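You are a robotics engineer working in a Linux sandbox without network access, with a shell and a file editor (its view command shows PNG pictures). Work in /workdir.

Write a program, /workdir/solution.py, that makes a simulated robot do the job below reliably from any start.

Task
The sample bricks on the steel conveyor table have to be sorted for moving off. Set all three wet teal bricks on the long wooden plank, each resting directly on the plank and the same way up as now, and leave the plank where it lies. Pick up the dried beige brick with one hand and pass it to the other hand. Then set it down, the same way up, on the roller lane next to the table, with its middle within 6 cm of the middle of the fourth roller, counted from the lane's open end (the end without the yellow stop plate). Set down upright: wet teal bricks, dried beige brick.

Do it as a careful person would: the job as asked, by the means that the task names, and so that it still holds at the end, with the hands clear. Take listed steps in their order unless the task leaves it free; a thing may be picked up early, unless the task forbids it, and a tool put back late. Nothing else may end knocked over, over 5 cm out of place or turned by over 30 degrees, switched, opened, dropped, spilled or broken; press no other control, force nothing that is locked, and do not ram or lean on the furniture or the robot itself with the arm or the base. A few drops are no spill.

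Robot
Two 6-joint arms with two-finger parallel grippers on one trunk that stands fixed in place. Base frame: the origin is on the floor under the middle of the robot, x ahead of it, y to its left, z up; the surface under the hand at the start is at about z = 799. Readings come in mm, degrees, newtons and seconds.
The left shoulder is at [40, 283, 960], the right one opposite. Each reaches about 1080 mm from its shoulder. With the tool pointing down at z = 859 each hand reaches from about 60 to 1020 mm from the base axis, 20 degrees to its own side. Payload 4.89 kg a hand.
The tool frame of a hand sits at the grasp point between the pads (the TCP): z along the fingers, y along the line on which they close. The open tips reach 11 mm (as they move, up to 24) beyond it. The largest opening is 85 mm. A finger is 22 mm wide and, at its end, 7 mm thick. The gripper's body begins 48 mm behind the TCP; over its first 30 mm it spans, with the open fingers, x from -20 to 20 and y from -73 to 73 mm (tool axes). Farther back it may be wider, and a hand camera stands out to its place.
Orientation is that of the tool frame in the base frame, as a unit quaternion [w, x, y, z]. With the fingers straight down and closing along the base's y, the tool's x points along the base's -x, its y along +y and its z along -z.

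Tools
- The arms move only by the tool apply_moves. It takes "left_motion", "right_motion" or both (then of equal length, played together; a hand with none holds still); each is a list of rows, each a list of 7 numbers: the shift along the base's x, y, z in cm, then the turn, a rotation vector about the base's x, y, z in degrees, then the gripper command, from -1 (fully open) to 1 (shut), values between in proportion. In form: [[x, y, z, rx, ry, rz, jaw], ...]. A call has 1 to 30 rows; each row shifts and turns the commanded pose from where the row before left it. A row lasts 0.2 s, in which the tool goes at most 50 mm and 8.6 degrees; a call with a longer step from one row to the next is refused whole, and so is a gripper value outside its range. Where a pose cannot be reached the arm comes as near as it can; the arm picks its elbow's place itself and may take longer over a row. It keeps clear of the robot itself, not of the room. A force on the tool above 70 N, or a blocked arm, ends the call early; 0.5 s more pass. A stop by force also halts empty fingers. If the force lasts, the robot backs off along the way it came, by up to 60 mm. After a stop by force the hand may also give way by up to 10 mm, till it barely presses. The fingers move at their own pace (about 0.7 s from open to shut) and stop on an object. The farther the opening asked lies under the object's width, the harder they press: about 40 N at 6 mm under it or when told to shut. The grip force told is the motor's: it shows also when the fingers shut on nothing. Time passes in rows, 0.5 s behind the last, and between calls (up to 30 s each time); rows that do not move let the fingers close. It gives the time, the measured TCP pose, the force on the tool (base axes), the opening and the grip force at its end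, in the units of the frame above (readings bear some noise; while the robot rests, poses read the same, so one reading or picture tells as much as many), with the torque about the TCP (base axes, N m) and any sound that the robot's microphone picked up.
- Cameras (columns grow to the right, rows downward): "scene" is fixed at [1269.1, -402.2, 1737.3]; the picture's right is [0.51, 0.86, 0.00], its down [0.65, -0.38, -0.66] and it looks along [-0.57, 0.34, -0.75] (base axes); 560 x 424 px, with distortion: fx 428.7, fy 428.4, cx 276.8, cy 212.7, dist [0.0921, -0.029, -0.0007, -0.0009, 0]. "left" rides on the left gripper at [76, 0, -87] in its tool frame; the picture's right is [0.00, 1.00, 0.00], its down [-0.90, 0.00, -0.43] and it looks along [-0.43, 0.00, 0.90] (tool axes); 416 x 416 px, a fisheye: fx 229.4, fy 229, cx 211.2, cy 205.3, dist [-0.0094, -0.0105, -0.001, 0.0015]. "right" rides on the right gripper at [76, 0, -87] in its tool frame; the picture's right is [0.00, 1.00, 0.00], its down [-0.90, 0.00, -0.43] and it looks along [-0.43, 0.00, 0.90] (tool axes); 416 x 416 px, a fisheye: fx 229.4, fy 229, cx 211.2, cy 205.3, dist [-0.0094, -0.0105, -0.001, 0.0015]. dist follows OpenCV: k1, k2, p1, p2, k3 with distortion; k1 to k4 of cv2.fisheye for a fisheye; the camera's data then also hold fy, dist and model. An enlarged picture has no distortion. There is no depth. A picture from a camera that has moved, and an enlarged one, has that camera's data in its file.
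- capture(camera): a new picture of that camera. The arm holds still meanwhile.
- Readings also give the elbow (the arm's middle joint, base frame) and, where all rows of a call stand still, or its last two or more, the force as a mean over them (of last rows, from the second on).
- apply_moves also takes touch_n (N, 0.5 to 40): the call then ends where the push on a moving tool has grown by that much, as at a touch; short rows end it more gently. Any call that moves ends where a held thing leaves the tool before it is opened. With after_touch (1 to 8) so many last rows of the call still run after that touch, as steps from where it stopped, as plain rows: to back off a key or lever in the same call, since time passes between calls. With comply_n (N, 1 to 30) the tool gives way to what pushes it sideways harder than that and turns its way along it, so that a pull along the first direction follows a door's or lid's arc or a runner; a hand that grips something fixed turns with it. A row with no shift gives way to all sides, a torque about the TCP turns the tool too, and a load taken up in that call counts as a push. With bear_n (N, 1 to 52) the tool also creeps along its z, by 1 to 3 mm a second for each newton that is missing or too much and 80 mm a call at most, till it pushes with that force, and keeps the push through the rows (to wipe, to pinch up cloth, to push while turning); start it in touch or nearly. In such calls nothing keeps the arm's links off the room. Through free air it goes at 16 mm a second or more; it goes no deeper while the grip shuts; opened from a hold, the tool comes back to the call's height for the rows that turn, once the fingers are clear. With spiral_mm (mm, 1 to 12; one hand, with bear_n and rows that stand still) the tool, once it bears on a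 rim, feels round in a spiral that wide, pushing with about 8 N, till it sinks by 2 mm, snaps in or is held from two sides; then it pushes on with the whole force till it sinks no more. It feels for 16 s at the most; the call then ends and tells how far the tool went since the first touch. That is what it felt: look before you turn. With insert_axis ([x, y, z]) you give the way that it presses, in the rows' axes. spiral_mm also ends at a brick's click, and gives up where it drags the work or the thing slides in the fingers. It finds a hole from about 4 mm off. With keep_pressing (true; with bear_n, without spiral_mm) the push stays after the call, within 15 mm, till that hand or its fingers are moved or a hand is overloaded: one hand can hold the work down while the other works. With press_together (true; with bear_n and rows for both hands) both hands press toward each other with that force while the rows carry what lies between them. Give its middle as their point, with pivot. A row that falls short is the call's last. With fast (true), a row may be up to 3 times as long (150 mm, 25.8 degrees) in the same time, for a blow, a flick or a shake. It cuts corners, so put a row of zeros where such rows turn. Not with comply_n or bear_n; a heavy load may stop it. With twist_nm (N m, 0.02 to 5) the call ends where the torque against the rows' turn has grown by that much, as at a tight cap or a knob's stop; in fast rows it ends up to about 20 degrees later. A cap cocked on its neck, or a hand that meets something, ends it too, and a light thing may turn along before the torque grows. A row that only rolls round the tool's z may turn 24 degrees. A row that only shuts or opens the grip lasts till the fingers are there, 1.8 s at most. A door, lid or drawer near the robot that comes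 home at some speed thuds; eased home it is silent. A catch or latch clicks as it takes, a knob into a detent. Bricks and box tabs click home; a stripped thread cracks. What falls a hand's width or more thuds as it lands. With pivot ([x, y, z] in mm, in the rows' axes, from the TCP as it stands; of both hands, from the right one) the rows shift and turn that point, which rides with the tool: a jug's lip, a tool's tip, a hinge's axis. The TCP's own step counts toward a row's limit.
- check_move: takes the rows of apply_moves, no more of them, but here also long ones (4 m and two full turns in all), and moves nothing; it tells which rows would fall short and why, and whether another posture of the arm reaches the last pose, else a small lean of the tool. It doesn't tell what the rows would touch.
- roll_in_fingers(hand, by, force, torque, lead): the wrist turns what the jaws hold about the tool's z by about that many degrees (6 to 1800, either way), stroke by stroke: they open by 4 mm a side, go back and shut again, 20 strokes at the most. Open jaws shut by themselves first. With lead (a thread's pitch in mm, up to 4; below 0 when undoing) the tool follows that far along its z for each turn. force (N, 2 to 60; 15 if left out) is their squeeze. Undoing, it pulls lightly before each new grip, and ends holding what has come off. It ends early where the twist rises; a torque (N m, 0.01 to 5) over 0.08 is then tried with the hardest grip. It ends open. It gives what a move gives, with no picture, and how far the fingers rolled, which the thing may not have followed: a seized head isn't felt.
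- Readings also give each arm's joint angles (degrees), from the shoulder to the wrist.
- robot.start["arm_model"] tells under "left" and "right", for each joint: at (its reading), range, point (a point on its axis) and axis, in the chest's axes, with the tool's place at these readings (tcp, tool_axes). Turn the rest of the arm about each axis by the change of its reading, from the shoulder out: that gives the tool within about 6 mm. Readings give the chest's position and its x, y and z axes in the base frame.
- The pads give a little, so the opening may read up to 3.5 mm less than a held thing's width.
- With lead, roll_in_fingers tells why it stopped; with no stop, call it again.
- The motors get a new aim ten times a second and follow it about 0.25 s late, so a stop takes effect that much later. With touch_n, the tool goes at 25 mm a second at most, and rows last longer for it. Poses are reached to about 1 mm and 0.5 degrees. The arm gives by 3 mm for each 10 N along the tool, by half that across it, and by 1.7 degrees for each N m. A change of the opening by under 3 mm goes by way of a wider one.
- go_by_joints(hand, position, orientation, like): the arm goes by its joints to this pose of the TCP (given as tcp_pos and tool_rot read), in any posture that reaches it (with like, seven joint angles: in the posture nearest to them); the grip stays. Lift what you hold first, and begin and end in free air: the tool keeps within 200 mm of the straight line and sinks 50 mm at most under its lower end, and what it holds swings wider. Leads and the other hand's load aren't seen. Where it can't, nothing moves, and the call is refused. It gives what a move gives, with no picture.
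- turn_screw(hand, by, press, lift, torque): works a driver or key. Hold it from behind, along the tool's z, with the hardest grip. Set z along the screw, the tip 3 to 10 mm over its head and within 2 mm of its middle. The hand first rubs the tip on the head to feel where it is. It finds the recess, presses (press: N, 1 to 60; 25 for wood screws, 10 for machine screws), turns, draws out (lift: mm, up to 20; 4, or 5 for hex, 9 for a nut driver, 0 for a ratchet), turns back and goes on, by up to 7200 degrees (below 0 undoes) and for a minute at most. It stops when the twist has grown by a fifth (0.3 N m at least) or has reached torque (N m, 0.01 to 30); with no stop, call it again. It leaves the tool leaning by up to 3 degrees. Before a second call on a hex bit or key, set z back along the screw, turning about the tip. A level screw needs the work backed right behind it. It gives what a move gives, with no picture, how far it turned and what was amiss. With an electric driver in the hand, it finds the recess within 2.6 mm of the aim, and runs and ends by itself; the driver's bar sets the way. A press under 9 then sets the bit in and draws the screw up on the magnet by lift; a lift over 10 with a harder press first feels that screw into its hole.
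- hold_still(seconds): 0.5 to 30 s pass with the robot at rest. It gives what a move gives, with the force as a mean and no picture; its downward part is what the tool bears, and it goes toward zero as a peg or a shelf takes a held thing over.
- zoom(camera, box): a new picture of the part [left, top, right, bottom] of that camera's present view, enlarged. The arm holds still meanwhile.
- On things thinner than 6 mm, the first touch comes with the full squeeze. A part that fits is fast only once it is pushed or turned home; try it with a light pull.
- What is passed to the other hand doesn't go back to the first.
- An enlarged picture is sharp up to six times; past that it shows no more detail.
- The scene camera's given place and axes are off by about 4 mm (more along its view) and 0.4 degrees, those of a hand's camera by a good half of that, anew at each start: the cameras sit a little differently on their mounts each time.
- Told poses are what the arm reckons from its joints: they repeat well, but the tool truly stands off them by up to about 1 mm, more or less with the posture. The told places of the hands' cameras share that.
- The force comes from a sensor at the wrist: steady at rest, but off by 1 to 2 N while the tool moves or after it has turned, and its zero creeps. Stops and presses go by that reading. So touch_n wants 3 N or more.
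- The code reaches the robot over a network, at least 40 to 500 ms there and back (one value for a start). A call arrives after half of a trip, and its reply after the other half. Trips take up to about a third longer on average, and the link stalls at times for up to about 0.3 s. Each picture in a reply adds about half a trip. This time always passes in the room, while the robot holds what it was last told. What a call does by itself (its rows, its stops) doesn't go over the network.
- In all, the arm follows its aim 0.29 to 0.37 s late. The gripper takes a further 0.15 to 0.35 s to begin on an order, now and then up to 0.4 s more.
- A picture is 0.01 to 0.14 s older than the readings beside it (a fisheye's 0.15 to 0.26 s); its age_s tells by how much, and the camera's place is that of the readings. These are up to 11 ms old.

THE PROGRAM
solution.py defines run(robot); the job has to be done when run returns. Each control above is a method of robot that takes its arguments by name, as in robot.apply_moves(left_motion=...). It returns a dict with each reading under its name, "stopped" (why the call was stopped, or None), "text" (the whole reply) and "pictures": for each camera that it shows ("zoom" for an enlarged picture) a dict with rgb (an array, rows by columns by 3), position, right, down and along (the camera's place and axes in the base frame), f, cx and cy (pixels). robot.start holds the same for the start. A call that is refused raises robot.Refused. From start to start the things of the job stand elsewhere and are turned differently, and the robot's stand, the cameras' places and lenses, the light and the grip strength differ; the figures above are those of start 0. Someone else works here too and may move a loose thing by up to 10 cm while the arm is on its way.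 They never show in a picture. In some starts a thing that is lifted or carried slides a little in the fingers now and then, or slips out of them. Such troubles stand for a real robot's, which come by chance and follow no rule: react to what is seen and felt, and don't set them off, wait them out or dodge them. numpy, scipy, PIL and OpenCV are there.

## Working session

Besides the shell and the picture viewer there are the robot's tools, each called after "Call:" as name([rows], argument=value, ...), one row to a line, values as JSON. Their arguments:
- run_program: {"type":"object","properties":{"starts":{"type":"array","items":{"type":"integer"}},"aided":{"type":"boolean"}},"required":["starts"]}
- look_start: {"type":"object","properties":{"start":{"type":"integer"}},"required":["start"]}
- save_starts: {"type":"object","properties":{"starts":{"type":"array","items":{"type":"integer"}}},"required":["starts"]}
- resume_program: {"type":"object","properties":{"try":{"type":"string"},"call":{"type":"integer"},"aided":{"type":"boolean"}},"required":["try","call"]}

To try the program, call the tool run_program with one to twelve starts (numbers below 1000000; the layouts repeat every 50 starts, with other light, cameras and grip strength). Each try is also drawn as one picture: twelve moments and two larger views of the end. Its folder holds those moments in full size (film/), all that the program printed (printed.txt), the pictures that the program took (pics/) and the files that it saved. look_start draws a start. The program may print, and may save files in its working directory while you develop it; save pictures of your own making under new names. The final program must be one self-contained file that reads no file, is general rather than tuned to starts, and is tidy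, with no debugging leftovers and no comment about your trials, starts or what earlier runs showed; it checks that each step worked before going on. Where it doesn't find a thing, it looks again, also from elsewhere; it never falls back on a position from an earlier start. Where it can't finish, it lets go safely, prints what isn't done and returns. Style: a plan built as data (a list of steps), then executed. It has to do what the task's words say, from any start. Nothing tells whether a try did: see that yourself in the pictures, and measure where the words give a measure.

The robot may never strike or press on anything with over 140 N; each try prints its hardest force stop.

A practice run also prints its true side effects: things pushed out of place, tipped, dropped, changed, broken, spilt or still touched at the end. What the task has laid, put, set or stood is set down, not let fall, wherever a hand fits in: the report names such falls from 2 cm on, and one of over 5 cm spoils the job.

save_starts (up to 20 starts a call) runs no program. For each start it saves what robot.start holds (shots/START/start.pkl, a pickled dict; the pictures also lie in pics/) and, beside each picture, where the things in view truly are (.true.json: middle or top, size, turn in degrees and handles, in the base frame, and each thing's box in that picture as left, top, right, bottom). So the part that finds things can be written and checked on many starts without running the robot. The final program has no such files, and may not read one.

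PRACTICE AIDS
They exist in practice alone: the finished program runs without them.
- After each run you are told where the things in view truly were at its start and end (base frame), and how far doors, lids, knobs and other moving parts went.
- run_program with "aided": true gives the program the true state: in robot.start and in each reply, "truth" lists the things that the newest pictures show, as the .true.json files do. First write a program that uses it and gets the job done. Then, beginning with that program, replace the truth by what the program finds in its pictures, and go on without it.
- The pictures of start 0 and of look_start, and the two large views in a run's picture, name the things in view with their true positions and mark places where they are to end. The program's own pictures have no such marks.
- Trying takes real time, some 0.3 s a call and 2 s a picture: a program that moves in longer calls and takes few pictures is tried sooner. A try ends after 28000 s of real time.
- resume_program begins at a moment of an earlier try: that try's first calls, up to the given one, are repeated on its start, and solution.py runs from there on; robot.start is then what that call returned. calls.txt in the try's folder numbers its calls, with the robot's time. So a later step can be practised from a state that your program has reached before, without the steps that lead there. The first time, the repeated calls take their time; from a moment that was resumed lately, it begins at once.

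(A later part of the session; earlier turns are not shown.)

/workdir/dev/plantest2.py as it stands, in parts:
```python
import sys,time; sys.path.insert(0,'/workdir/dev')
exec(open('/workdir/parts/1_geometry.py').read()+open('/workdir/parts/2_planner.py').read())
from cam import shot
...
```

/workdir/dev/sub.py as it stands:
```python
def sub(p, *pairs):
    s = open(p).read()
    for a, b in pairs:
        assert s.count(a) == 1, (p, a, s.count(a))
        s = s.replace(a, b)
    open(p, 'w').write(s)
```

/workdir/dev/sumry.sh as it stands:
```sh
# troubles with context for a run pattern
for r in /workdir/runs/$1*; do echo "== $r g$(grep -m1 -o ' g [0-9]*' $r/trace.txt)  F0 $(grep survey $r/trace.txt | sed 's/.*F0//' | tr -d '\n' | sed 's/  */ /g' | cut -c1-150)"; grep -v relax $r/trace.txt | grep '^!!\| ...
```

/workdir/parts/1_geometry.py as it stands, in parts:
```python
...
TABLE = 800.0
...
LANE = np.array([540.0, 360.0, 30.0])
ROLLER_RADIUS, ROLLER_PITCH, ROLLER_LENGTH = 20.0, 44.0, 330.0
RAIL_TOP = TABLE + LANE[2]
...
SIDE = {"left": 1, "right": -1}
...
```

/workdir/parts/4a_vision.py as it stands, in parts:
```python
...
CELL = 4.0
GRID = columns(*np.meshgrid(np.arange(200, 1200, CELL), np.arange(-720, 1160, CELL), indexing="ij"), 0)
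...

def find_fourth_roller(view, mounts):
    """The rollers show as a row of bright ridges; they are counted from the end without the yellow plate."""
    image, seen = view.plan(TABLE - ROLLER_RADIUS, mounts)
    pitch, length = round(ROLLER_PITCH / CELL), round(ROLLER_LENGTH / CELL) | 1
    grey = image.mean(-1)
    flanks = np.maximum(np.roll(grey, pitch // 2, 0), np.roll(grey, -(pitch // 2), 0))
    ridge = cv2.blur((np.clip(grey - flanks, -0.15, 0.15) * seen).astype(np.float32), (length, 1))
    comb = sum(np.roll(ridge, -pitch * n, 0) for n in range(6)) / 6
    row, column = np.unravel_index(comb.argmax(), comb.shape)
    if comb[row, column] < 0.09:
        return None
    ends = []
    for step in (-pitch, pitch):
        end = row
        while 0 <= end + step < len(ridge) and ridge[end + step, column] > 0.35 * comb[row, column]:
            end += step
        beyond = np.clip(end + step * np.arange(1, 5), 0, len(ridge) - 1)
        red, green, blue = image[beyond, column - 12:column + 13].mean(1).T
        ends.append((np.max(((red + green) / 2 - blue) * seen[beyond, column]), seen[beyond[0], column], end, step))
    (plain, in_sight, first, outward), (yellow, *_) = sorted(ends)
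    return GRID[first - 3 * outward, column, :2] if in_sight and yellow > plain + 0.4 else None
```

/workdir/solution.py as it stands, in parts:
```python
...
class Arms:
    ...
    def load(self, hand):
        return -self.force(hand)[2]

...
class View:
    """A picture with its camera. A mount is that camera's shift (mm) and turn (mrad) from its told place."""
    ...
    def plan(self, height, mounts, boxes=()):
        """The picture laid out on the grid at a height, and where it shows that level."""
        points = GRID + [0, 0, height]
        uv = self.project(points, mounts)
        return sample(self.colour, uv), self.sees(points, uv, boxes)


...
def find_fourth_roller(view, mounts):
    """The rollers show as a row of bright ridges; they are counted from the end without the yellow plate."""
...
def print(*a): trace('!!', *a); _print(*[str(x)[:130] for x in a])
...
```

View /workdir/runs/033_start152/film.png

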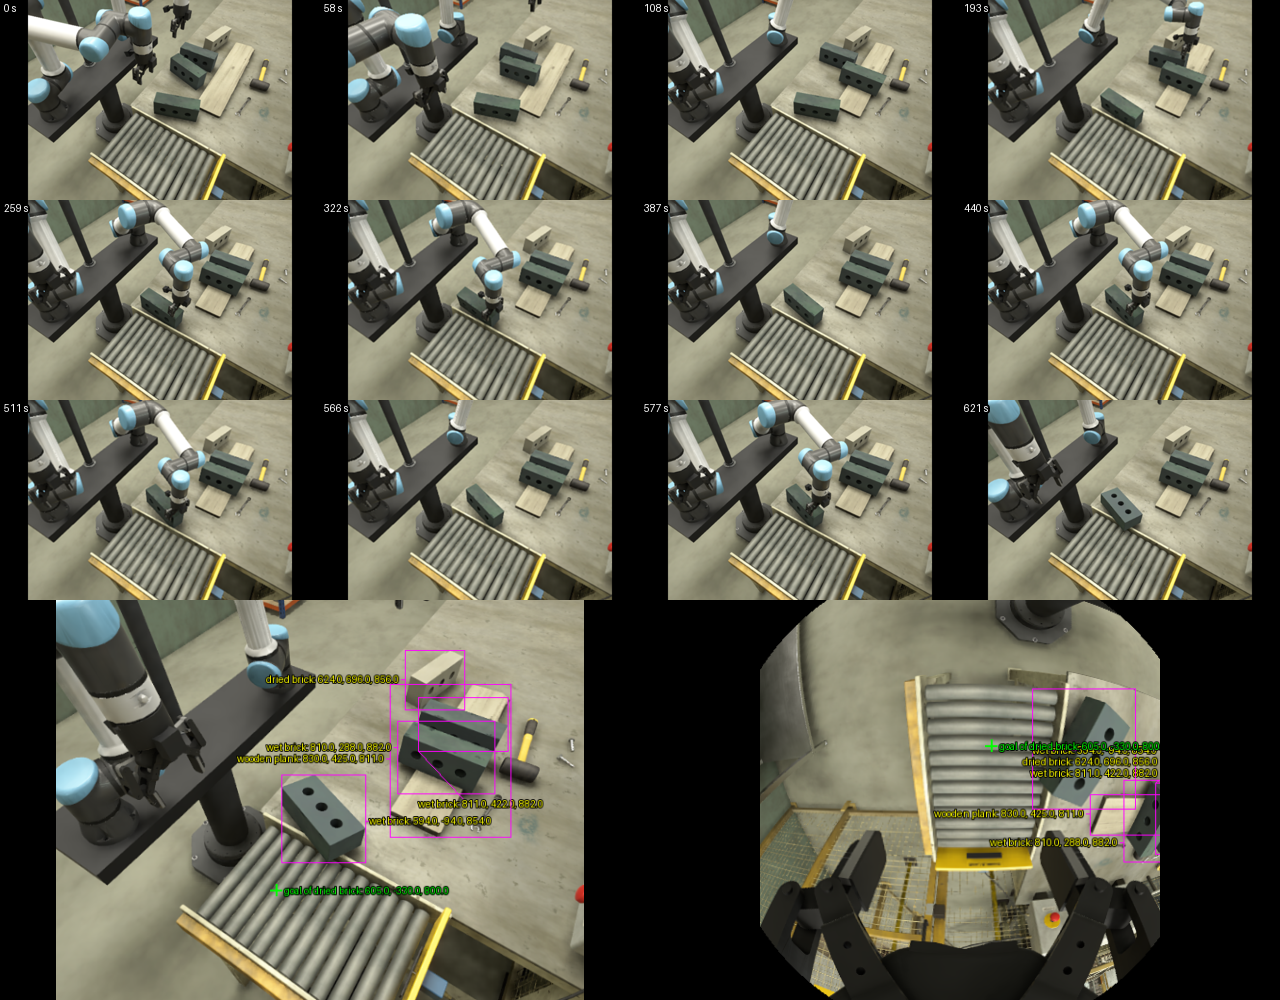

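```bash
cd /workdir; cat dev/sv.py; cat dev/lane1.py | head -60; sh dev/sumry.sh 033 6; grep -h -m1 survey runs/0[23]*/trace.txt | sed 's/.*r4/r4/' | head -80 | tr '\n' ';' | cut -c1-3000
```

```text
"""replay all surveys of runs offline; report errors"""
import sys, glob, pickle
from multiprocessing import Pool
src = ''.join(open(f'/workdir/parts/{n}.py').read() for n in '1_geometry 4a_vision 4_eyes'.split()); exec(src)
cv2.setNumThreads(1); np.set_printoptions(precision=1, suppress=True, linewidth=200)
def view(e): return View(e['cam'], e['pic'], e['pose'][e['cam']] if e['cam'] in SIDE else None)
def surveys(run):
    L = pickle.load(open(run + '/log.pkl', 'rb'))['log']; buf = []
    for e in L:
        if e['tag'] == 'survey':
            buf.append(e)
            if e['cam'] == 'scene': yield buf; buf = []
def errs(E, buf):
    tr = [t for e in buf[::-1] for t in e['truth'] or []]; s = E.scene; out = []
    for name, boxes in (('wet', s.wet), ('dried', [s.dry]), ('plank', [s.plank])):
        T = [t for t in tr if name in t['name']]
        out += [round(min(np.linalg.norm(b.middle - t['centre']) for t in T)) if T else -1 for b in boxes]
    return out
def one(run):
    E = Eyes(None, None); out = []
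    for k, buf in enumerate(surveys(run)):
        if len(buf) != 6: continue
        m = E.make_out([view(x) for x in buf])
        out.append((run[-12:], k, round(buf[-1]['t']), m or errs(E, buf)))
    return out
if __name__ == '__main__':
    runs = [r for p in sys.argv[1:] for r in sorted(glob.glob(f'/workdir/runs/{p}*'))]
    with Pool(2) as P: R = sum(P.map(one, runs, 1), [])
    for r in R:
        if isinstance(r[3], str) or max(r[3]) > 6: print(*r)
    A = np.array([r[3] for r in R if not isinstance(r[3], str)]); print(len(R), 'mean', A.mean(0), 'max', A.max(0))
from vtest import *
RUNS=sorted(p.split('/')[-2] for p in glob.glob('/workdir/runs/01[012]*/log.pkl'))
for n in RUNS:
  L=load(n)['log']; r4=truth(L,'fourth lane roller')[0]['centre']
  for e in [e for e in L if e['cam']=='right' and e['tag'] in('survey','R1','R2')][:2]:
    v=view(e); im,seen=v.plan(TABLE-12,np.zeros((3,6)))
    g=im.mean(-1); 
    ridge=np.clip(g-np.maximum(np.roll(g,5,0),np.roll(g,-5,0)),-0.15,0.15)*seen
    ridge=cv2.blur(ridge.astype(np.float32),(83,1))
    comb=sum(np.roll(ridge,-11*k,0) for k in range(8))/8
    i,j=np.unravel_index(comb.argmax(),comb.shape)
    i0=int(round((r4[0]-200)/4)); i0=i+11*round((i0-i)/11)
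    yel=cv2.blur((im[...,0]+im[...,1])/2-im[...,2],(41,1))
    print(n,e['tag'],GRID[i0,j,:2]-r4[:2],round(float(comb.max()),3),(ridge[i0-11*5:i0+11*11:11,j]*100).round().astype(int) if i0>55 else (ridge[i0-44:i0+11*11:11,j]*100).round().astype(int),(yel[i0+11*8:i0+11*11:11,j]*10).round())
== /workdir/runs/033_start100 g g 25  F0  [ 0 0 -1] [0 0 0] [ 0 0 -1] [0 0 0] [ 0 1 -1] [0 0 0] [ 0 2 -1] [0 0 0] [0 1 0] [0 0 0] [ 0 0 -1] [0 0 0] [0 1 0] [0 0 0] [ 0 2 -2] [ 0 2 -2]
== /workdir/runs/033_start103 g g 20  F0  [ 0 -4 0] [0 0 0] [ 0 -2 0] [0 1 0] [-1 -4 -2] [0 0 0] [-1 -9 -1] [0 0 0] [-1 -5 -1] [0 0 0] [ 0 -4 -1] [0 0 0] [-1 -4 -1] [0 0 0] [-1 -4 0] [0 0 0] 
!! While trying to prop the second wet brick on the plank: the brick has slid to the finger tips and needs a new grip
328 prop_wet l [816  79 990  -1 -34   0] F [0 0 1] w 41.2 g 1 | [705  81 871] y-1 t5 in [-159    1  -35] STOP stopped in row 7 (left hand): the held thing left the tool; the commanded pose i
!! While trying to prop the third wet brick on the plank: stopped in row 7 (left hand): the held thing left the tool; the commanded pose is now the measured one
417 pinch_dr l [648 745 944 -67  -8   1] F [ 1 -1 -1] w 14.3 g 2 | [651 735 856] y113 t0 in [ -3  -2 -89] STOP stopped in row 21 (left hand): the held thing left the tool; the commanded pose
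!! While trying to pick up the dried brick: stopped in row 21 (left hand): the held thing left the tool; the commanded pose is now the measured one
459 pinch_dr l [652 742 943 -68  -8   1] F [ 0 -1 -2] w 35.3 g 2 | [655 732 856] y113 t0 in [ -2  -3 -88] STOP stopped in row 22 (left hand): the held thing left the tool; the commanded pose
== /workdir/runs/033_start114 g g 41  F0  [ 0 0 -3] [0 0 1] [ 0 -1 -2] [0 0 0] [ 0 -1 -2] [0 0 0] [ 0 0 -3] [0 0 0] [ 0 -2 -2] [1 0 0] [-1 -1 -6] [ 0 -1 0] [-1 -2 -2] [ 0 -1 1] [ 0 -2 -3] [ 3
== /workdir/runs/033_start122 g g 36  F0  [ 2 -6 -1] [1 0 0] [ 2 -7 -1] [1 0 0] [ 2 -7 -1] [0 0 0] [ 5 -12 -2] [0 0 0] [ 2 -6 0] [0 0 0] [ 5 -14 -2] [0 0 0] [ 1 -6 0] [0 0 0] [ 4 -11 -1] [ 1 
== /workdir/runs/033_start125 g g 30  F0  [5 3 3] [0 0 0] [4 2 2] [0 0 0] [6 2 2] [0 0 0] [6 2 2] [0 0 0] [6 2 2] [0 0 0] [11 6 5] [0 0 0] [6 2 2] [0 0 0] [13 7 4] [-4 4 -5]
== /workdir/runs/033_start152 g g 19  F0  [ 0 -2 4] [0 0 0] [ 0 -2 5] [0 0 0] [ 0 -3 3] [0 0 0] [ 0 -1 3] [0 0 0] [ 0 -2 5] [0 1 0] [ 0 -3 4] [ 0 -1 0] [ 0 -2 4] [0 0 0] [ 0 -2 5] [0 1 0] [ 0
133 prop_wet l [ 709 -117  900  -10    0    3] F [ 2 15 -2] w 77.2 g 20 | [ 602 -101  862] y-8 t3 in [-108   -5  -39] STOP stopped in row 21 (left hand): the held thing left the tool; the co
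!! While trying to prop the second wet brick on the plank: stopped in row 21 (left hand): the held thing left the tool; the commanded pose is now the measured one
269 prop_wet l [ 698 -123  902  -11    0    4] F [ 0 15 -4] w 78.4 g 19 | [ 591 -104  864] y-7 t7 in [-109   -4  -38] STOP stopped in row 7 (left hand): the held thing left the tool; the com
!! While trying to prop the third wet brick on the plank: stopped in row 7 (left hand): the held thing left the tool; the commanded pose is now the measured one
315 prop_wet l [ 687 -132  907  -14    0    3] F [-1  7  2] w 84.8 g 19 | [ 583 -109  868] y-7 t15 in [-107   -4  -38] STOP stopped in row 7 (left hand): the held thing left the tool; the co
!! While trying to prop the third wet brick on the plank: stopped in row 7 (left hand): the held thing left the tool; the commanded pose is now the measured one
== /workdir/runs/033_start157 g g 23  F0  [ 1 -2 0] [0 0 0] [ 2 -2 0] [ 0 0 -1] [ 1 -2 0] [ 0 -1 -1] [ 0 -1 1] [0 0 0] [ 2 -2 0] [ 0 0 -1] [ 1 -2 -1] [ 0 0 -1] [ 1 -2 0] [0 0 0] [ 1 -3 0] [1 
!! While trying to pick up the dried brick: the brick has slid to the finger tips and needs a new grip
== /workdir/runs/033_start159 g g 27  F0  [-2 -1 0] [0 0 0] [-2 -1 0] [ 0 0 -1] [ 0 -1 0] [ 0 0 -1] [-1 -1 -1] [ 1 1 -1] [-1 0 -1] [ 1 0 -1] [0 0 0] [0 0 0] [-1 0 0] [0 0 0] [ 0 -1 0] [-6 2 -
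r4 [ 612. -328.] F0 [-4 -2 -1] [0 0 0];r4 [ 612. -332.] F0 [ 3 -2 -5] [0 0 0];r4 [ 664. -332.] F0 [-2 -8 -1] [1 0 0];r4 [ 560. -380.] F0 [-1  0 -3] [ 0  0 -1];r4 [ 660. -384.] F0 [ 2 -8 -2] [0 0 0];r4 [ 564. -332.] F0 [ 1  2 -1] [0 0 0];r4 [ 664. -328.] F0 [-4 -2  2] [0 1 1];r4 [ 612. -332.] F0 [ 4 -2 -9] [0 0 0];r4 [ 560. -380.] F0 [ 0  0 -1] [ 1  1 -1];r4 [ 660. -332.] F0 [-3 -1  1] [1 0 0];r4 [ 616. -328.] F0 [-2 -2 -1] [0 0 0];r4 [ 612. -328.] F0 [1 1 1] [0 0 0];r4 [ 612. -328.] F0 [1 0 0] [1 0 0];r4 [ 608. -328.] F0 [ 1  2 -1] [0 0 0];r4 [ 612. -384.] F0 [-1  5 -1] [1 0 0];r4 [ 660. -276.] F0 [-2  0  1] [1 0 0];r4 [ 612. -328.] F0 [ 1 -2  2] [1 0 0];r4 [ 564. -384.] F0 [-2 -3 -1] [0 0 0];r4 [ 612. -380.] F0 [-1  1 -4] [0 0 0];r4 [ 608. -380.] F0 [-3  3 -5] [0 0 0];r4 [ 560. -380.] F0 [ 3 -2  3] [0 0 1];r4 [ 560. -384.] F0 [ 0 -1 -1] [1 0 0];r4 [ 612. -332.] F0 [0 3 4] [0 1 0];r4 [ 656. -332.] F0 [-2 -4 -4] [0 0 0];r4 [ 660. -388.] F0 [-3  0  1] [0 0 0];r4 [ 612. -376.] F0 [-1  0  2] [0 0 0];r4 [ 656. -328.] F0 [1 0 3] [0 0 0];r4 [ 564. -328.] F0 [ 0 -2 -3] [1 0 0];r4 [ 608. -328.] F0 [1 1 2] [1 0 0];r4 [ 660. -276.] F0 [-1  2 -1] [0 1 0];r4 [ 560. -380.] F0 [-1  0 -3] [ 0  0 -1];r4 [ 612. -328.] F0 [-4 -2 -1] [ 0  0 -1];r4 [ 612. -332.] F0 [ 2  3 -1] [0 0 0];r4 [ 556. -380.] F0 [-3 -1 -1] [0 1 0];r4 [ 656. -332.] F0 [-2 -4 -4] [0 0 0];r4 [ 608. -384.] F0 [1 0 2] [0 0 0];r4 [ 564. -384.] F0 [ 0  0 -1] [0 0 0];r4 [ 664. -328.] F0 [ 0 -4  0] [0 0 0];r4 [ 564. -328.] F0 [ 0  0 -3] [0 0 1];r4 [ 608. -328.] F0 [ 2 -6 -1] [1 0 0];r4 [ 564. -384.] F0 [5 3 3] [0 0 0];r4 [ 892. -332.] F0 [ 0 -2  4] [0 0 0];r4 [ 656. -384.] F0 [ 1 -2  0] [0 0 0];r4 [ 656. -332.] F0 [-2 -1  0] [0 0 0];
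```

```bash
cd /workdir; cat > dev/r1.py <<'E'
import sys, pickle; sys.path.insert(0,'/workdir')
import numpy as np, cv2
import solution as S
d = pickle.load(open(sys.argv[1] + '/log.pkl','rb'))
es = [e for e in d['log'][:6] if e['cam'] in ('right','scene')]
tiles=[]
for e in es:
    v = S.View(e['cam'], e['pic'], e['pose'][e['cam']] if e['cam']!='scene' else None)
    m = np.zeros((3,6))
    print(e['cam'], e['pose']['right'], S.find_fourth_roller(v, m))
    im, seen = v.plan(S.TABLE-20, m)
    im = (np.exp(im)-12).clip(0,255)*(0.4+0.6*seen[...,None])
    im = cv2.resize(im[:, :200].astype(np.uint8), None, fx=2, fy=2)
    p = cv2.resize(e['pic']['rgb'], (400,400))
    tiles.append(np.vstack([p, im]))
cv2.imwrite('/workdir/dev/v.png', np.hstack(tiles)[...,::-1])
E
python3 -B dev/r1.py runs/033_start152
```

```text
right [ 560.1 -350.5 1200.     0.    -0.1    0. ] None
right [ 380.1 -450.2 1200.2    0.    -0.2    0. ] [ 892. -332.]
scene [ 380.1 -450.2 1200.2    0.    -0.2    0. ] [ 604. -324.]
```

View /workdir/dev/v.png

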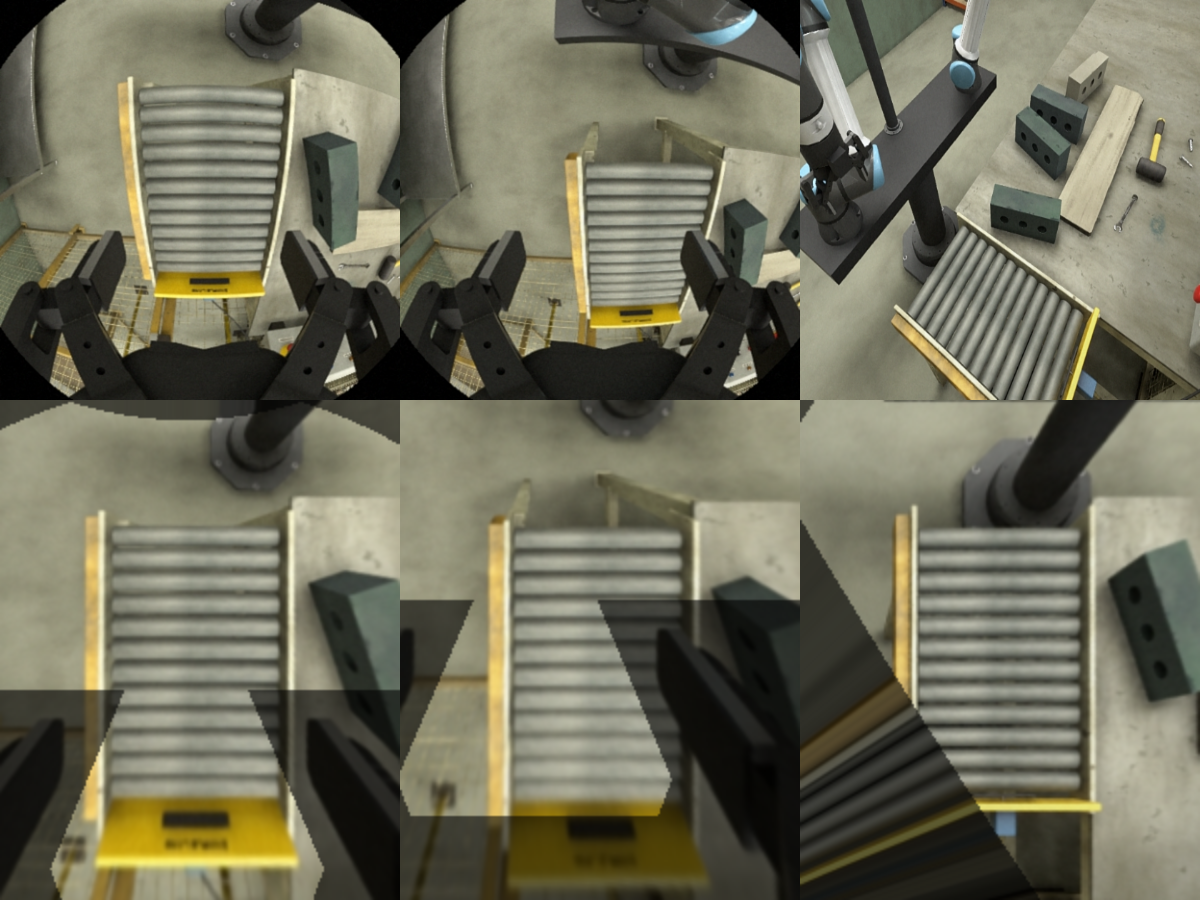

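```bash
cd /workdir; cat > dev/r2.py <<'E'
"""collect first-survey views with the true 4th roller"""
import sys, glob, pickle, json, re
import numpy as np
out = {}
for r in sorted(glob.glob('/workdir/runs/0*')):
    try: d = pickle.load(open(r + '/log.pkl','rb'))
    except Exception as ex: continue
    if not isinstance(d, dict) or 'log' not in d: continue
    L = [e for e in d['log'] if e.get('tag') == 'survey'][:6]
    if len(L) < 6 or L[-1]['cam'] != 'scene': continue
    tr = [t for e in d['log'] for t in e['truth'] or [] if t['name'] == 'fourth lane roller']
    st = int(r.split('start')[-1])
    if tr and abs(L[1]['pose']['right'][0] - 560) < 5: out[st] = (L, np.array(tr[0]['centre']))
print(len(out), sorted(out))
pickle.dump(out, open('/tmp/lanes.pkl','wb'))
E
python3 -B dev/r2.py
cat > dev/r3.py <<'E'
import sys, pickle
src = ''.join(open(f'/workdir/parts/{n}.py').read() for n in '1_geometry 4a_vision 4_eyes'.split()); exec(src)
np.set_printoptions(precision=1, suppress=True, linewidth=220)
def view(e): return View(e['cam'], e['pic'], e['pose'][e['cam']] if e['cam'] in SIDE else None)
D = pickle.load(open('/tmp/lanes.pkl','rb'))
m = np.zeros((3,6))
for st,(L,r4) in D.items():
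    G=Y=0; N=0.3
    for e in L:
        if e['cam']=='left': continue
        im, seen = view(e).plan(TABLE-20, m); g = im.mean(-1)
        G = G + seen*np.clip(np.minimum(np.roll(g,5,0),np.roll(g,-5,0))-g,-.15,.15); N = N+seen
        Y = Y + seen*((im[...,0]+im[...,1])/2-im[...,2])
    G = cv2.blur((G/N).astype(np.float32),(83,1)); Y = cv2.blur((Y/N).astype(np.float32),(61,1))
    i = int(round((r4[0]-200)/4)); j=int(round((r4[1]+720)/4))
    a = np.array([[G[i-38+11*k+o,j] for k in range(-1,14)] for o in range(-3,4)])
    o = a[:,2:13].sum(1).argmax()
    print(st, r4[:2].astype(int), o-3, (a[o]*100).round().astype(int), (Y[[i-38-22,i-38-11,i+44,i+94,i+94+3,i+94+6,i+94+11,i+94+16,i+94+22],j]*10).round().astype(int))
E
python3 -B dev/r3.py
```

```text
49 [1, 3, 9, 14, 50, 52, 54, 55, 56, 57, 58, 59, 60, 61, 62, 63, 64, 65, 66, 67, 68, 69, 70, 71, 72, 73, 74, 75, 76, 77, 78, 79, 100, 102, 103, 105, 107, 108, 109, 110, 111, 114, 122, 123, 125, 127, 152, 157, 159]
14 [ 557 -330] 2 [ -5 -11   2   4   5   5   3   3   3   2  -2  -2  -2 -12  -2] [ 1  2  1  3  5 11 10 10 13]
9 [ 657 -330] 2 [ -6 -11   2   2   3   3   3   3   2   3   4   4   3  -7  -2] [ 1  1  1  7 11 12  5  7  9]
1 [ 607 -330] 1 [ -5   1   9  10   9  10  11  11  10   7   7   5   1 -13   0] [ 2  2  1  3  7 11  7  9 14]
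3 [ 657 -330] 2 [ -6  -6  12  13  13  13  13  13  13  13  11  11   8 -12   0] [ 1  1  0  2  5 11  8  8 13]
57 [ 657 -380] 1 [-5 -6  5  3  4  4  4  4  4  4  4  5  4 -8 -5] [ 1  1  0  6 10 10  4  7  9]
58 [ 607 -380] 0 [-3 -6 11 12 13 13 13 13 12 13 13 13 11 -5  1] [ 2  2  1  4 10 12  5  7  9]
60 [ 557 -330] 2 [-6 -8  5  5  5  5  3  3  3  3  2  2  0 -9 -5] [ 1  2  1  5  7 11  7  8 12]
61 [ 607 -330] 1 [-4 -5  4  4  5  3  3  3  3  2  3  3  2 -8 -2] [ 1  1  1  5 10 12  6  9 13]
50 [ 557 -380] 0 [ -6   0  13  13  13  13  13  13  13  13  13  13  11 -13  -1] [ 1  1  0  5 12 11  7 11 14]
54 [ 607 -380] 1 [-5 -6  4  5  5  3  4  4  4  4  4  4  4 -8 -3] [ 1  1  0  5 10 10  4  7 11]
59 [ 657 -330] -2 [-6 -1 13 12 12 12 12 12 12 12 12 11  9 -7 -1] [ 2  2  1  9 11  9  6 11 13]
62 [ 607 -330] 1 [ -4  -3  13  13  13  13  13  13  13  13  13  12  12 -13  -6] [ 1  1  1  5 12 12  7  9 10]
63 [ 657 -330] 0 [-7 -8 10 12 12 13 13 13 13 13 13 13 10 -5  0] [ 2  1  1  5 12 10  6  9 12]
64 [ 557 -330] -2 [ -6   1  13  13  13  13  13  12  12  12  12  11   9 -13  -2] [ 2  2  1  9 13 11  7 11 11]
65 [ 657 -330] 1 [-6 -1 11 12 13 13 13 13 13 12 11  9  7 -7  0] [ 2  2  1  3  9 13  8  8 14]
66 [ 557 -380] 2 [ -3  -8   2   4   5   5   3   3   4   4   4   5   4 -12  -4] [ 1  2  1  2  6 12 10  9 13]
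67 [ 557 -330] 0 [-6 -1 13 13 13 13 12 10  9  8  6  5  1 -7 -1] [ 1  1  1  3  7 12  8  9 12]
52 [ 607 -330] 0 [-5 -3 13 13 13 13 13 13 13 13 13 13 11 -7 -3] [ 2  2  1  4 10 12  8 10 12]
55 [ 657 -330] -1 [ -5  -3   6   7   5   6   7   7   6   5   4   3   1 -12   1] [ 1  1  1  4  9 11  7  7 12]
56 [ 607 -330] 2 [ -4 -10   3   4   4   3   3   3   3   2   3   4   4 -13  -1] [ 1  1  0  2  7 11  8  9 13]
68 [ 607 -330] 1 [-4 -6  5  4  5  2  3  3  3  2  2  2 -2 -9 -3] [ 1  1  1  4  8 11  5  6  9]
69 [ 607 -330] 1 [ -4  -6   5   4   5   3   3   3   3   2   3   3   3 -10  -4] [ 1  1  1  6 10 13  6  9 13]
70 [ 607 -330] 0 [ -3  -5  13  13  13  13  13  13  13  13  13  13  11 -11  -2] [ 1  2  1  7 12 13  7 13 14]
71 [ 607 -380] 0 [-5 -2  5  5  6  6  8 10  9  7  6  3 -1 -9  1] [ 2  2  1  2  8 14  8  9 15]
73 [ 657 -280] 1 [-6 -8 13 13 13 13 13 13 13 13 12 10  9 -4 -2] [ 2  2  1  3  8 12  8  8 12]
74 [ 607 -330] -1 [-7 -3  4  4  5  5  9 12 13 11  9  9  5 -8 -1] [ 2  2  1  4 13 13  7 12 13]
75 [ 557 -380] 0 [ -5   1  13  13  13  13  13  13  13  13  13  13  11 -11  -1] [ 1  1  1  4 10 11  6  9 12]
76 [ 607 -380] 0 [ -5   5  12  13  13  13  13  11   8   5   4   3  -1 -14  -3] [ 2  2  1  3  9 12  6  7  9]
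77 [ 607 -380] 0 [-6 -3 10 11 11 10 13 12 12 11 11  8  7 -6 -3] [ 2  2  1  4 10 12  4  7  9]
78 [ 557 -380] -1 [ -4  -3   7   9  11  10   8   7   5   2  -2  -4  -6 -13  -1] [ 1  2  1  4  8 12  9  9 12]
102 [ 607 -330] 0 [ -6   2  13  13  13  13  13  13  13  11  10   9   6 -13  -1] [ 1  1  0  2  8 11  5  7 12]
105 [ 657 -330] 3 [-5 -4  0  0  2  3  5  8  9  9  8  6  2 -6 -2] [ 2  2  1  7 11  9  6  7  9]
107 [ 657 -380] 0 [-4 -2  4  5  4  5  8 10 11 11 11  9  6 -2 -7] [ 1  1  1  3 10 13  8  7 10]
108 [ 607 -380] 1 [ -4  -5   4   5   5   4   4   4   5   4   4   4   3 -10  -6] [ 2  2  1  5  9 12  6  8 11]
109 [ 657 -330] 1 [ -8  -9   4   5   3   3   3   3   2   3   3   3   3 -10  -1] [ 2  2  1  6 11 12  7 10 14]
110 [ 557 -330] 2 [ -6 -10   0   4   5   5   3   3   3   4   2   2   2 -13  -4] [ 1  1  1  3  6 11  9  8 12]
111 [ 607 -330] 0 [ -7  -1  13  13  13  13  13  13  13  13  12  11   9 -12  -3] [ 1  1  1  4 11 13  9 12 14]
123 [ 657 -280] -1 [-4  0  7  7  7  7  7  9  8  7  5  4  3 -6 -5] [ 1  1  0  7 11 13  5  7 11]
72 [ 607 -330] -1 [ -3   0  13  13  13  13  13  13  13  13  13  13  11 -14  -2] [ 1  2  1  8 13 12  6 11 14]
79 [ 557 -380] 0 [ -5  -1  13  13  13  14  13  13  13  13  12   9   7 -13  -3] [ 0  0 -1  1  9 11  6  8 12]
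127 [ 607 -380] -1 [ -4   0   5   5   5   5   7   8   9   7   8   8   5 -10  -6] [ 1  1  0  6 11 12  5  8 10]
100 [ 557 -380] 0 [-5 -4 13 13 13 13 13 13 13 13 12 11  9 -6 -6] [ 1  1  0  3  8 13  8  9 12]
103 [ 657 -330] 2 [ -6  -7   6   5   5   5   6   4   3   4   5   4   3 -12  -5] [1 1 1 3 8 9 4 6 8]
114 [ 557 -330] 0 [ -5  -4   4   5   5   4   3   5   6   6   3  -1  -5 -13  -1] [ 1  2  1  1  7 13 10 10 13]
122 [ 607 -330] 0 [ -5  -4   5   5   5   2   3   3   3   2   2   2   2 -11  -1] [ 1  1  1  4 11 13  6 11 15]
125 [ 557 -380] 2 [-7 -5 13 13 13 13 13 13 13 13 13 13 13 -6 -8] [ 1  2  1  3  8 10 11 11 11]
152 [ 607 -330] 0 [-7 -5 14 14 14 13 12 11  7  6  4 -2 -6 -7  0] [ 2  2  1  2  5 11 10  8 11]
157 [ 657 -380] -1 [-6 -3  5  6  7 10 11 13 13 12 11 11  7 -6 -1] [ 1  1  0  5 11 10  5 10 13]
159 [ 657 -330] -1 [ -4   1  11  12  11  10   8   7   4   1  -1  -4  -5 -11  -2] [ 2  2  1  4  9 10  5  6  9]
```

```bash
cd /workdir; cat > /tmp/ed.py <<'E'
import re
p='/workdir/parts/4a_vision.py'
s=open(p).read()
i=s.index('def find_fourth_roller')
s=s[:i]+'''def find_fourth_roller(views, mounts):
    """The lane shows as a row of dark grooves up to a yellow plate; the rollers are counted from its other end."""
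    pitch, length = round(ROLLER_PITCH / CELL), round(ROLLER_LENGTH / CELL) | 1
    grooves, yellow, count = 0, 0, 0.5
    for view in views:
        image, seen = view.plan(TABLE - 0.6 * ROLLER_RADIUS, mounts)
        grey = image.mean(-1)
        flanks = np.minimum(np.roll(grey, pitch // 2, 0), np.roll(grey, -(pitch // 2), 0))
        darker = cv2.blur(np.float32(np.clip(flanks - grey, -0.15, 0.15) * seen), (length, 1))
        grooves = grooves + cv2.dilate(darker, np.ones((3, 1)))
        yellow = yellow + cv2.blur(np.float32(image @ [0.5, 0.5, -1] * seen), (length, 3))
        count = count + cv2.blur(np.float32(seen), (length, 1))
    grooves, yellow, found = grooves / count, yellow / count, []
    for inward in (pitch, -pitch):
        comb = np.mean([np.roll(grooves, -int(inward * (n - 2.5) // 1), 0) for n in range(ROLLERS - 1)], 0)
        last, plate = (np.roll(yellow, -inward * (n - 4), 0) for n in (ROLLERS, ROLLERS + 1))
        score = comb + 0.05 * np.minimum(plate - last, 0.6)
        best = np.unravel_index(score.argmax(), score.shape)
        if comb[best] > 0.05 and plate[best] - last[best] > 0.3:
            found.append((score[best], best))
        DBG.append((score, comb, plate - last))
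    return GRID[max(found)[1]][:2] if found else None
'''
open(p,'w').write(s)
E
python3 /tmp/ed.py
python3 - <<'E'
import sys; sys.path.insert(0,'/workdir/dev')
from sub import sub
sub('/workdir/parts/1_geometry.py', ("ROLLER_RADIUS, ROLLER_PITCH, ROLLER_LENGTH = 20.0, 44.0, 330.0", "ROLLERS, ROLLER_RADIUS, ROLLER_PITCH, ROLLER_LENGTH = 12, 20.0, 44.0, 330.0"))
E
cat > dev/r3.py <<'E'
import sys, pickle
src = ''.join(open(f'/workdir/parts/{n}.py').read() for n in '1_geometry 4a_vision 4_eyes'.split()); exec(src)
np.set_printoptions(precision=1, suppress=True, linewidth=220)
def view(e): return View(e['cam'], e['pic'], e['pose'][e['cam']] if e['cam'] in SIDE else None)
D = pickle.load(open('/tmp/lanes.pkl','rb'))
m = np.zeros((3,6))
for st,(L,r4) in D.items():
    DBG=[]
    p = find_fourth_roller([view(e) for e in L if e['cam'] in sys.argv[1:]], m)
    txt=''
    if DBG:
        s,c,y = DBG[0]; b=np.unravel_index(s.argmax(), s.shape); s2=s.copy(); s2[max(0,b[0]-5):b[0]+6]=-1
        txt = f"best {s[b]:.3f} comb {c[b]:.3f} yel {y[b]:.2f} next {s2.max():.3f} other dir {DBG[1][0].max():.3f}"
    print(st, None if p is None else (p-r4[:2]).round(), txt)
E
python3 -B dev/r3.py right scene
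```

```text
14 [ 7. -2.] best 0.154 comb 0.124 yel 0.96 next 0.118 other dir 0.128
9 [-1.  6.] best 0.154 comb 0.124 yel 0.66 next 0.138 other dir 0.129
1 [5. 2.] best 0.155 comb 0.125 yel 0.88 next 0.125 other dir 0.129
3 [3. 2.] best 0.155 comb 0.125 yel 0.93 next 0.121 other dir 0.129
57 [-5. -4.] best 0.153 comb 0.123 yel 0.66 next 0.136 other dir 0.127
58 [1. 0.] best 0.152 comb 0.122 yel 0.93 next 0.112 other dir 0.125
60 [ 3. -2.] best 0.150 comb 0.120 yel 0.90 next 0.116 other dir 0.124
61 [1. 6.] best 0.155 comb 0.125 yel 1.03 next 0.124 other dir 0.129
50 [3. 0.] best 0.155 comb 0.125 yel 0.91 next 0.125 other dir 0.129
54 [-3.  0.] best 0.155 comb 0.125 yel 1.03 next 0.119 other dir 0.128
59 [-5.  6.] best 0.154 comb 0.124 yel 0.79 next 0.122 other dir 0.128
62 [1. 2.] best 0.153 comb 0.123 yel 0.99 next 0.116 other dir 0.127
63 [ 3. -2.] best 0.156 comb 0.126 yel 0.67 next 0.129 other dir 0.130
64 [-5.  2.] best 0.154 comb 0.124 yel 0.98 next 0.117 other dir 0.128
65 [3. 2.] best 0.157 comb 0.127 yel 0.93 next 0.126 other dir 0.131
66 [-5.  0.] best 0.135 comb 0.105 yel 0.98 next 0.102 other dir 0.108
67 [3. 2.] best 0.154 comb 0.124 yel 1.04 next 0.116 other dir 0.128
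52 [1. 6.] best 0.155 comb 0.125 yel 0.92 next 0.118 other dir 0.129
55 [ 3. -2.] best 0.153 comb 0.123 yel 0.73 next 0.116 other dir 0.127
56 [1. 6.] best 0.153 comb 0.123 yel 1.04 next 0.116 other dir 0.127
68 [1. 6.] best 0.154 comb 0.124 yel 1.01 next 0.121 other dir 0.127
69 [1. 2.] best 0.155 comb 0.125 yel 0.66 next 0.142 other dir 0.128
70 [5. 2.] best 0.154 comb 0.124 yel 0.86 next 0.118 other dir 0.128
71 [ 5. -4.] best 0.155 comb 0.125 yel 1.10 next 0.119 other dir 0.129
73 [7. 4.] best 0.155 comb 0.125 yel 0.79 next 0.122 other dir 0.129
74 [1. 2.] best 0.154 comb 0.124 yel 0.84 next 0.116 other dir 0.128
75 [ 3. -4.] best 0.153 comb 0.123 yel 0.87 next 0.125 other dir 0.127
76 [9. 0.] best 0.157 comb 0.127 yel 0.87 next 0.122 other dir 0.131
77 [ 1. -4.] best 0.147 comb 0.117 yel 0.85 next 0.111 other dir 0.121
78 [3. 0.] best 0.154 comb 0.124 yel 1.05 next 0.114 other dir 0.127
102 [9. 2.] best 0.156 comb 0.126 yel 0.74 next 0.120 other dir 0.130
105 [-5.  2.] best 0.151 comb 0.121 yel 0.84 next 0.124 other dir 0.125
107 [ 3. -4.] best 0.156 comb 0.126 yel 0.98 next 0.116 other dir 0.129
108 [1. 0.] best 0.152 comb 0.122 yel 0.94 next 0.119 other dir 0.125
109 [-5.  2.] best 0.153 comb 0.123 yel 0.98 next 0.122 other dir 0.127
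110 [3. 6.] best 0.155 comb 0.125 yel 1.06 next 0.115 other dir 0.128
111 [1. 2.] best 0.154 comb 0.124 yel 1.05 next 0.120 other dir 0.128
123 [3. 0.] best 0.154 comb 0.124 yel 0.65 next 0.138 other dir 0.129
72 [5. 2.] best 0.155 comb 0.125 yel 0.80 next 0.118 other dir 0.128
79 [3. 0.] best 0.156 comb 0.126 yel 1.04 next 0.118 other dir 0.130
127 [ 1. -4.] best 0.154 comb 0.124 yel 0.88 next 0.123 other dir 0.128
100 [ 3. -4.] best 0.153 comb 0.123 yel 1.11 next 0.115 other dir 0.127
103 [-1.  2.] best 0.139 comb 0.109 yel 0.75 next 0.101 other dir 0.113
114 [7. 2.] best 0.155 comb 0.125 yel 1.09 next 0.117 other dir 0.129
122 [-3.  2.] best 0.154 comb 0.124 yel 0.79 next 0.136 other dir 0.129
125 [7. 0.] best 0.155 comb 0.125 yel 0.89 next 0.121 other dir 0.129
152 [9. 2.] best 0.156 comb 0.126 yel 0.97 next 0.118 other dir 0.130
157 [3. 0.] best 0.156 comb 0.126 yel 0.71 next 0.128 other dir 0.130
159 [ 3. -2.] best 0.153 comb 0.123 yel 0.69 next 0.114 other dir 0.127
```

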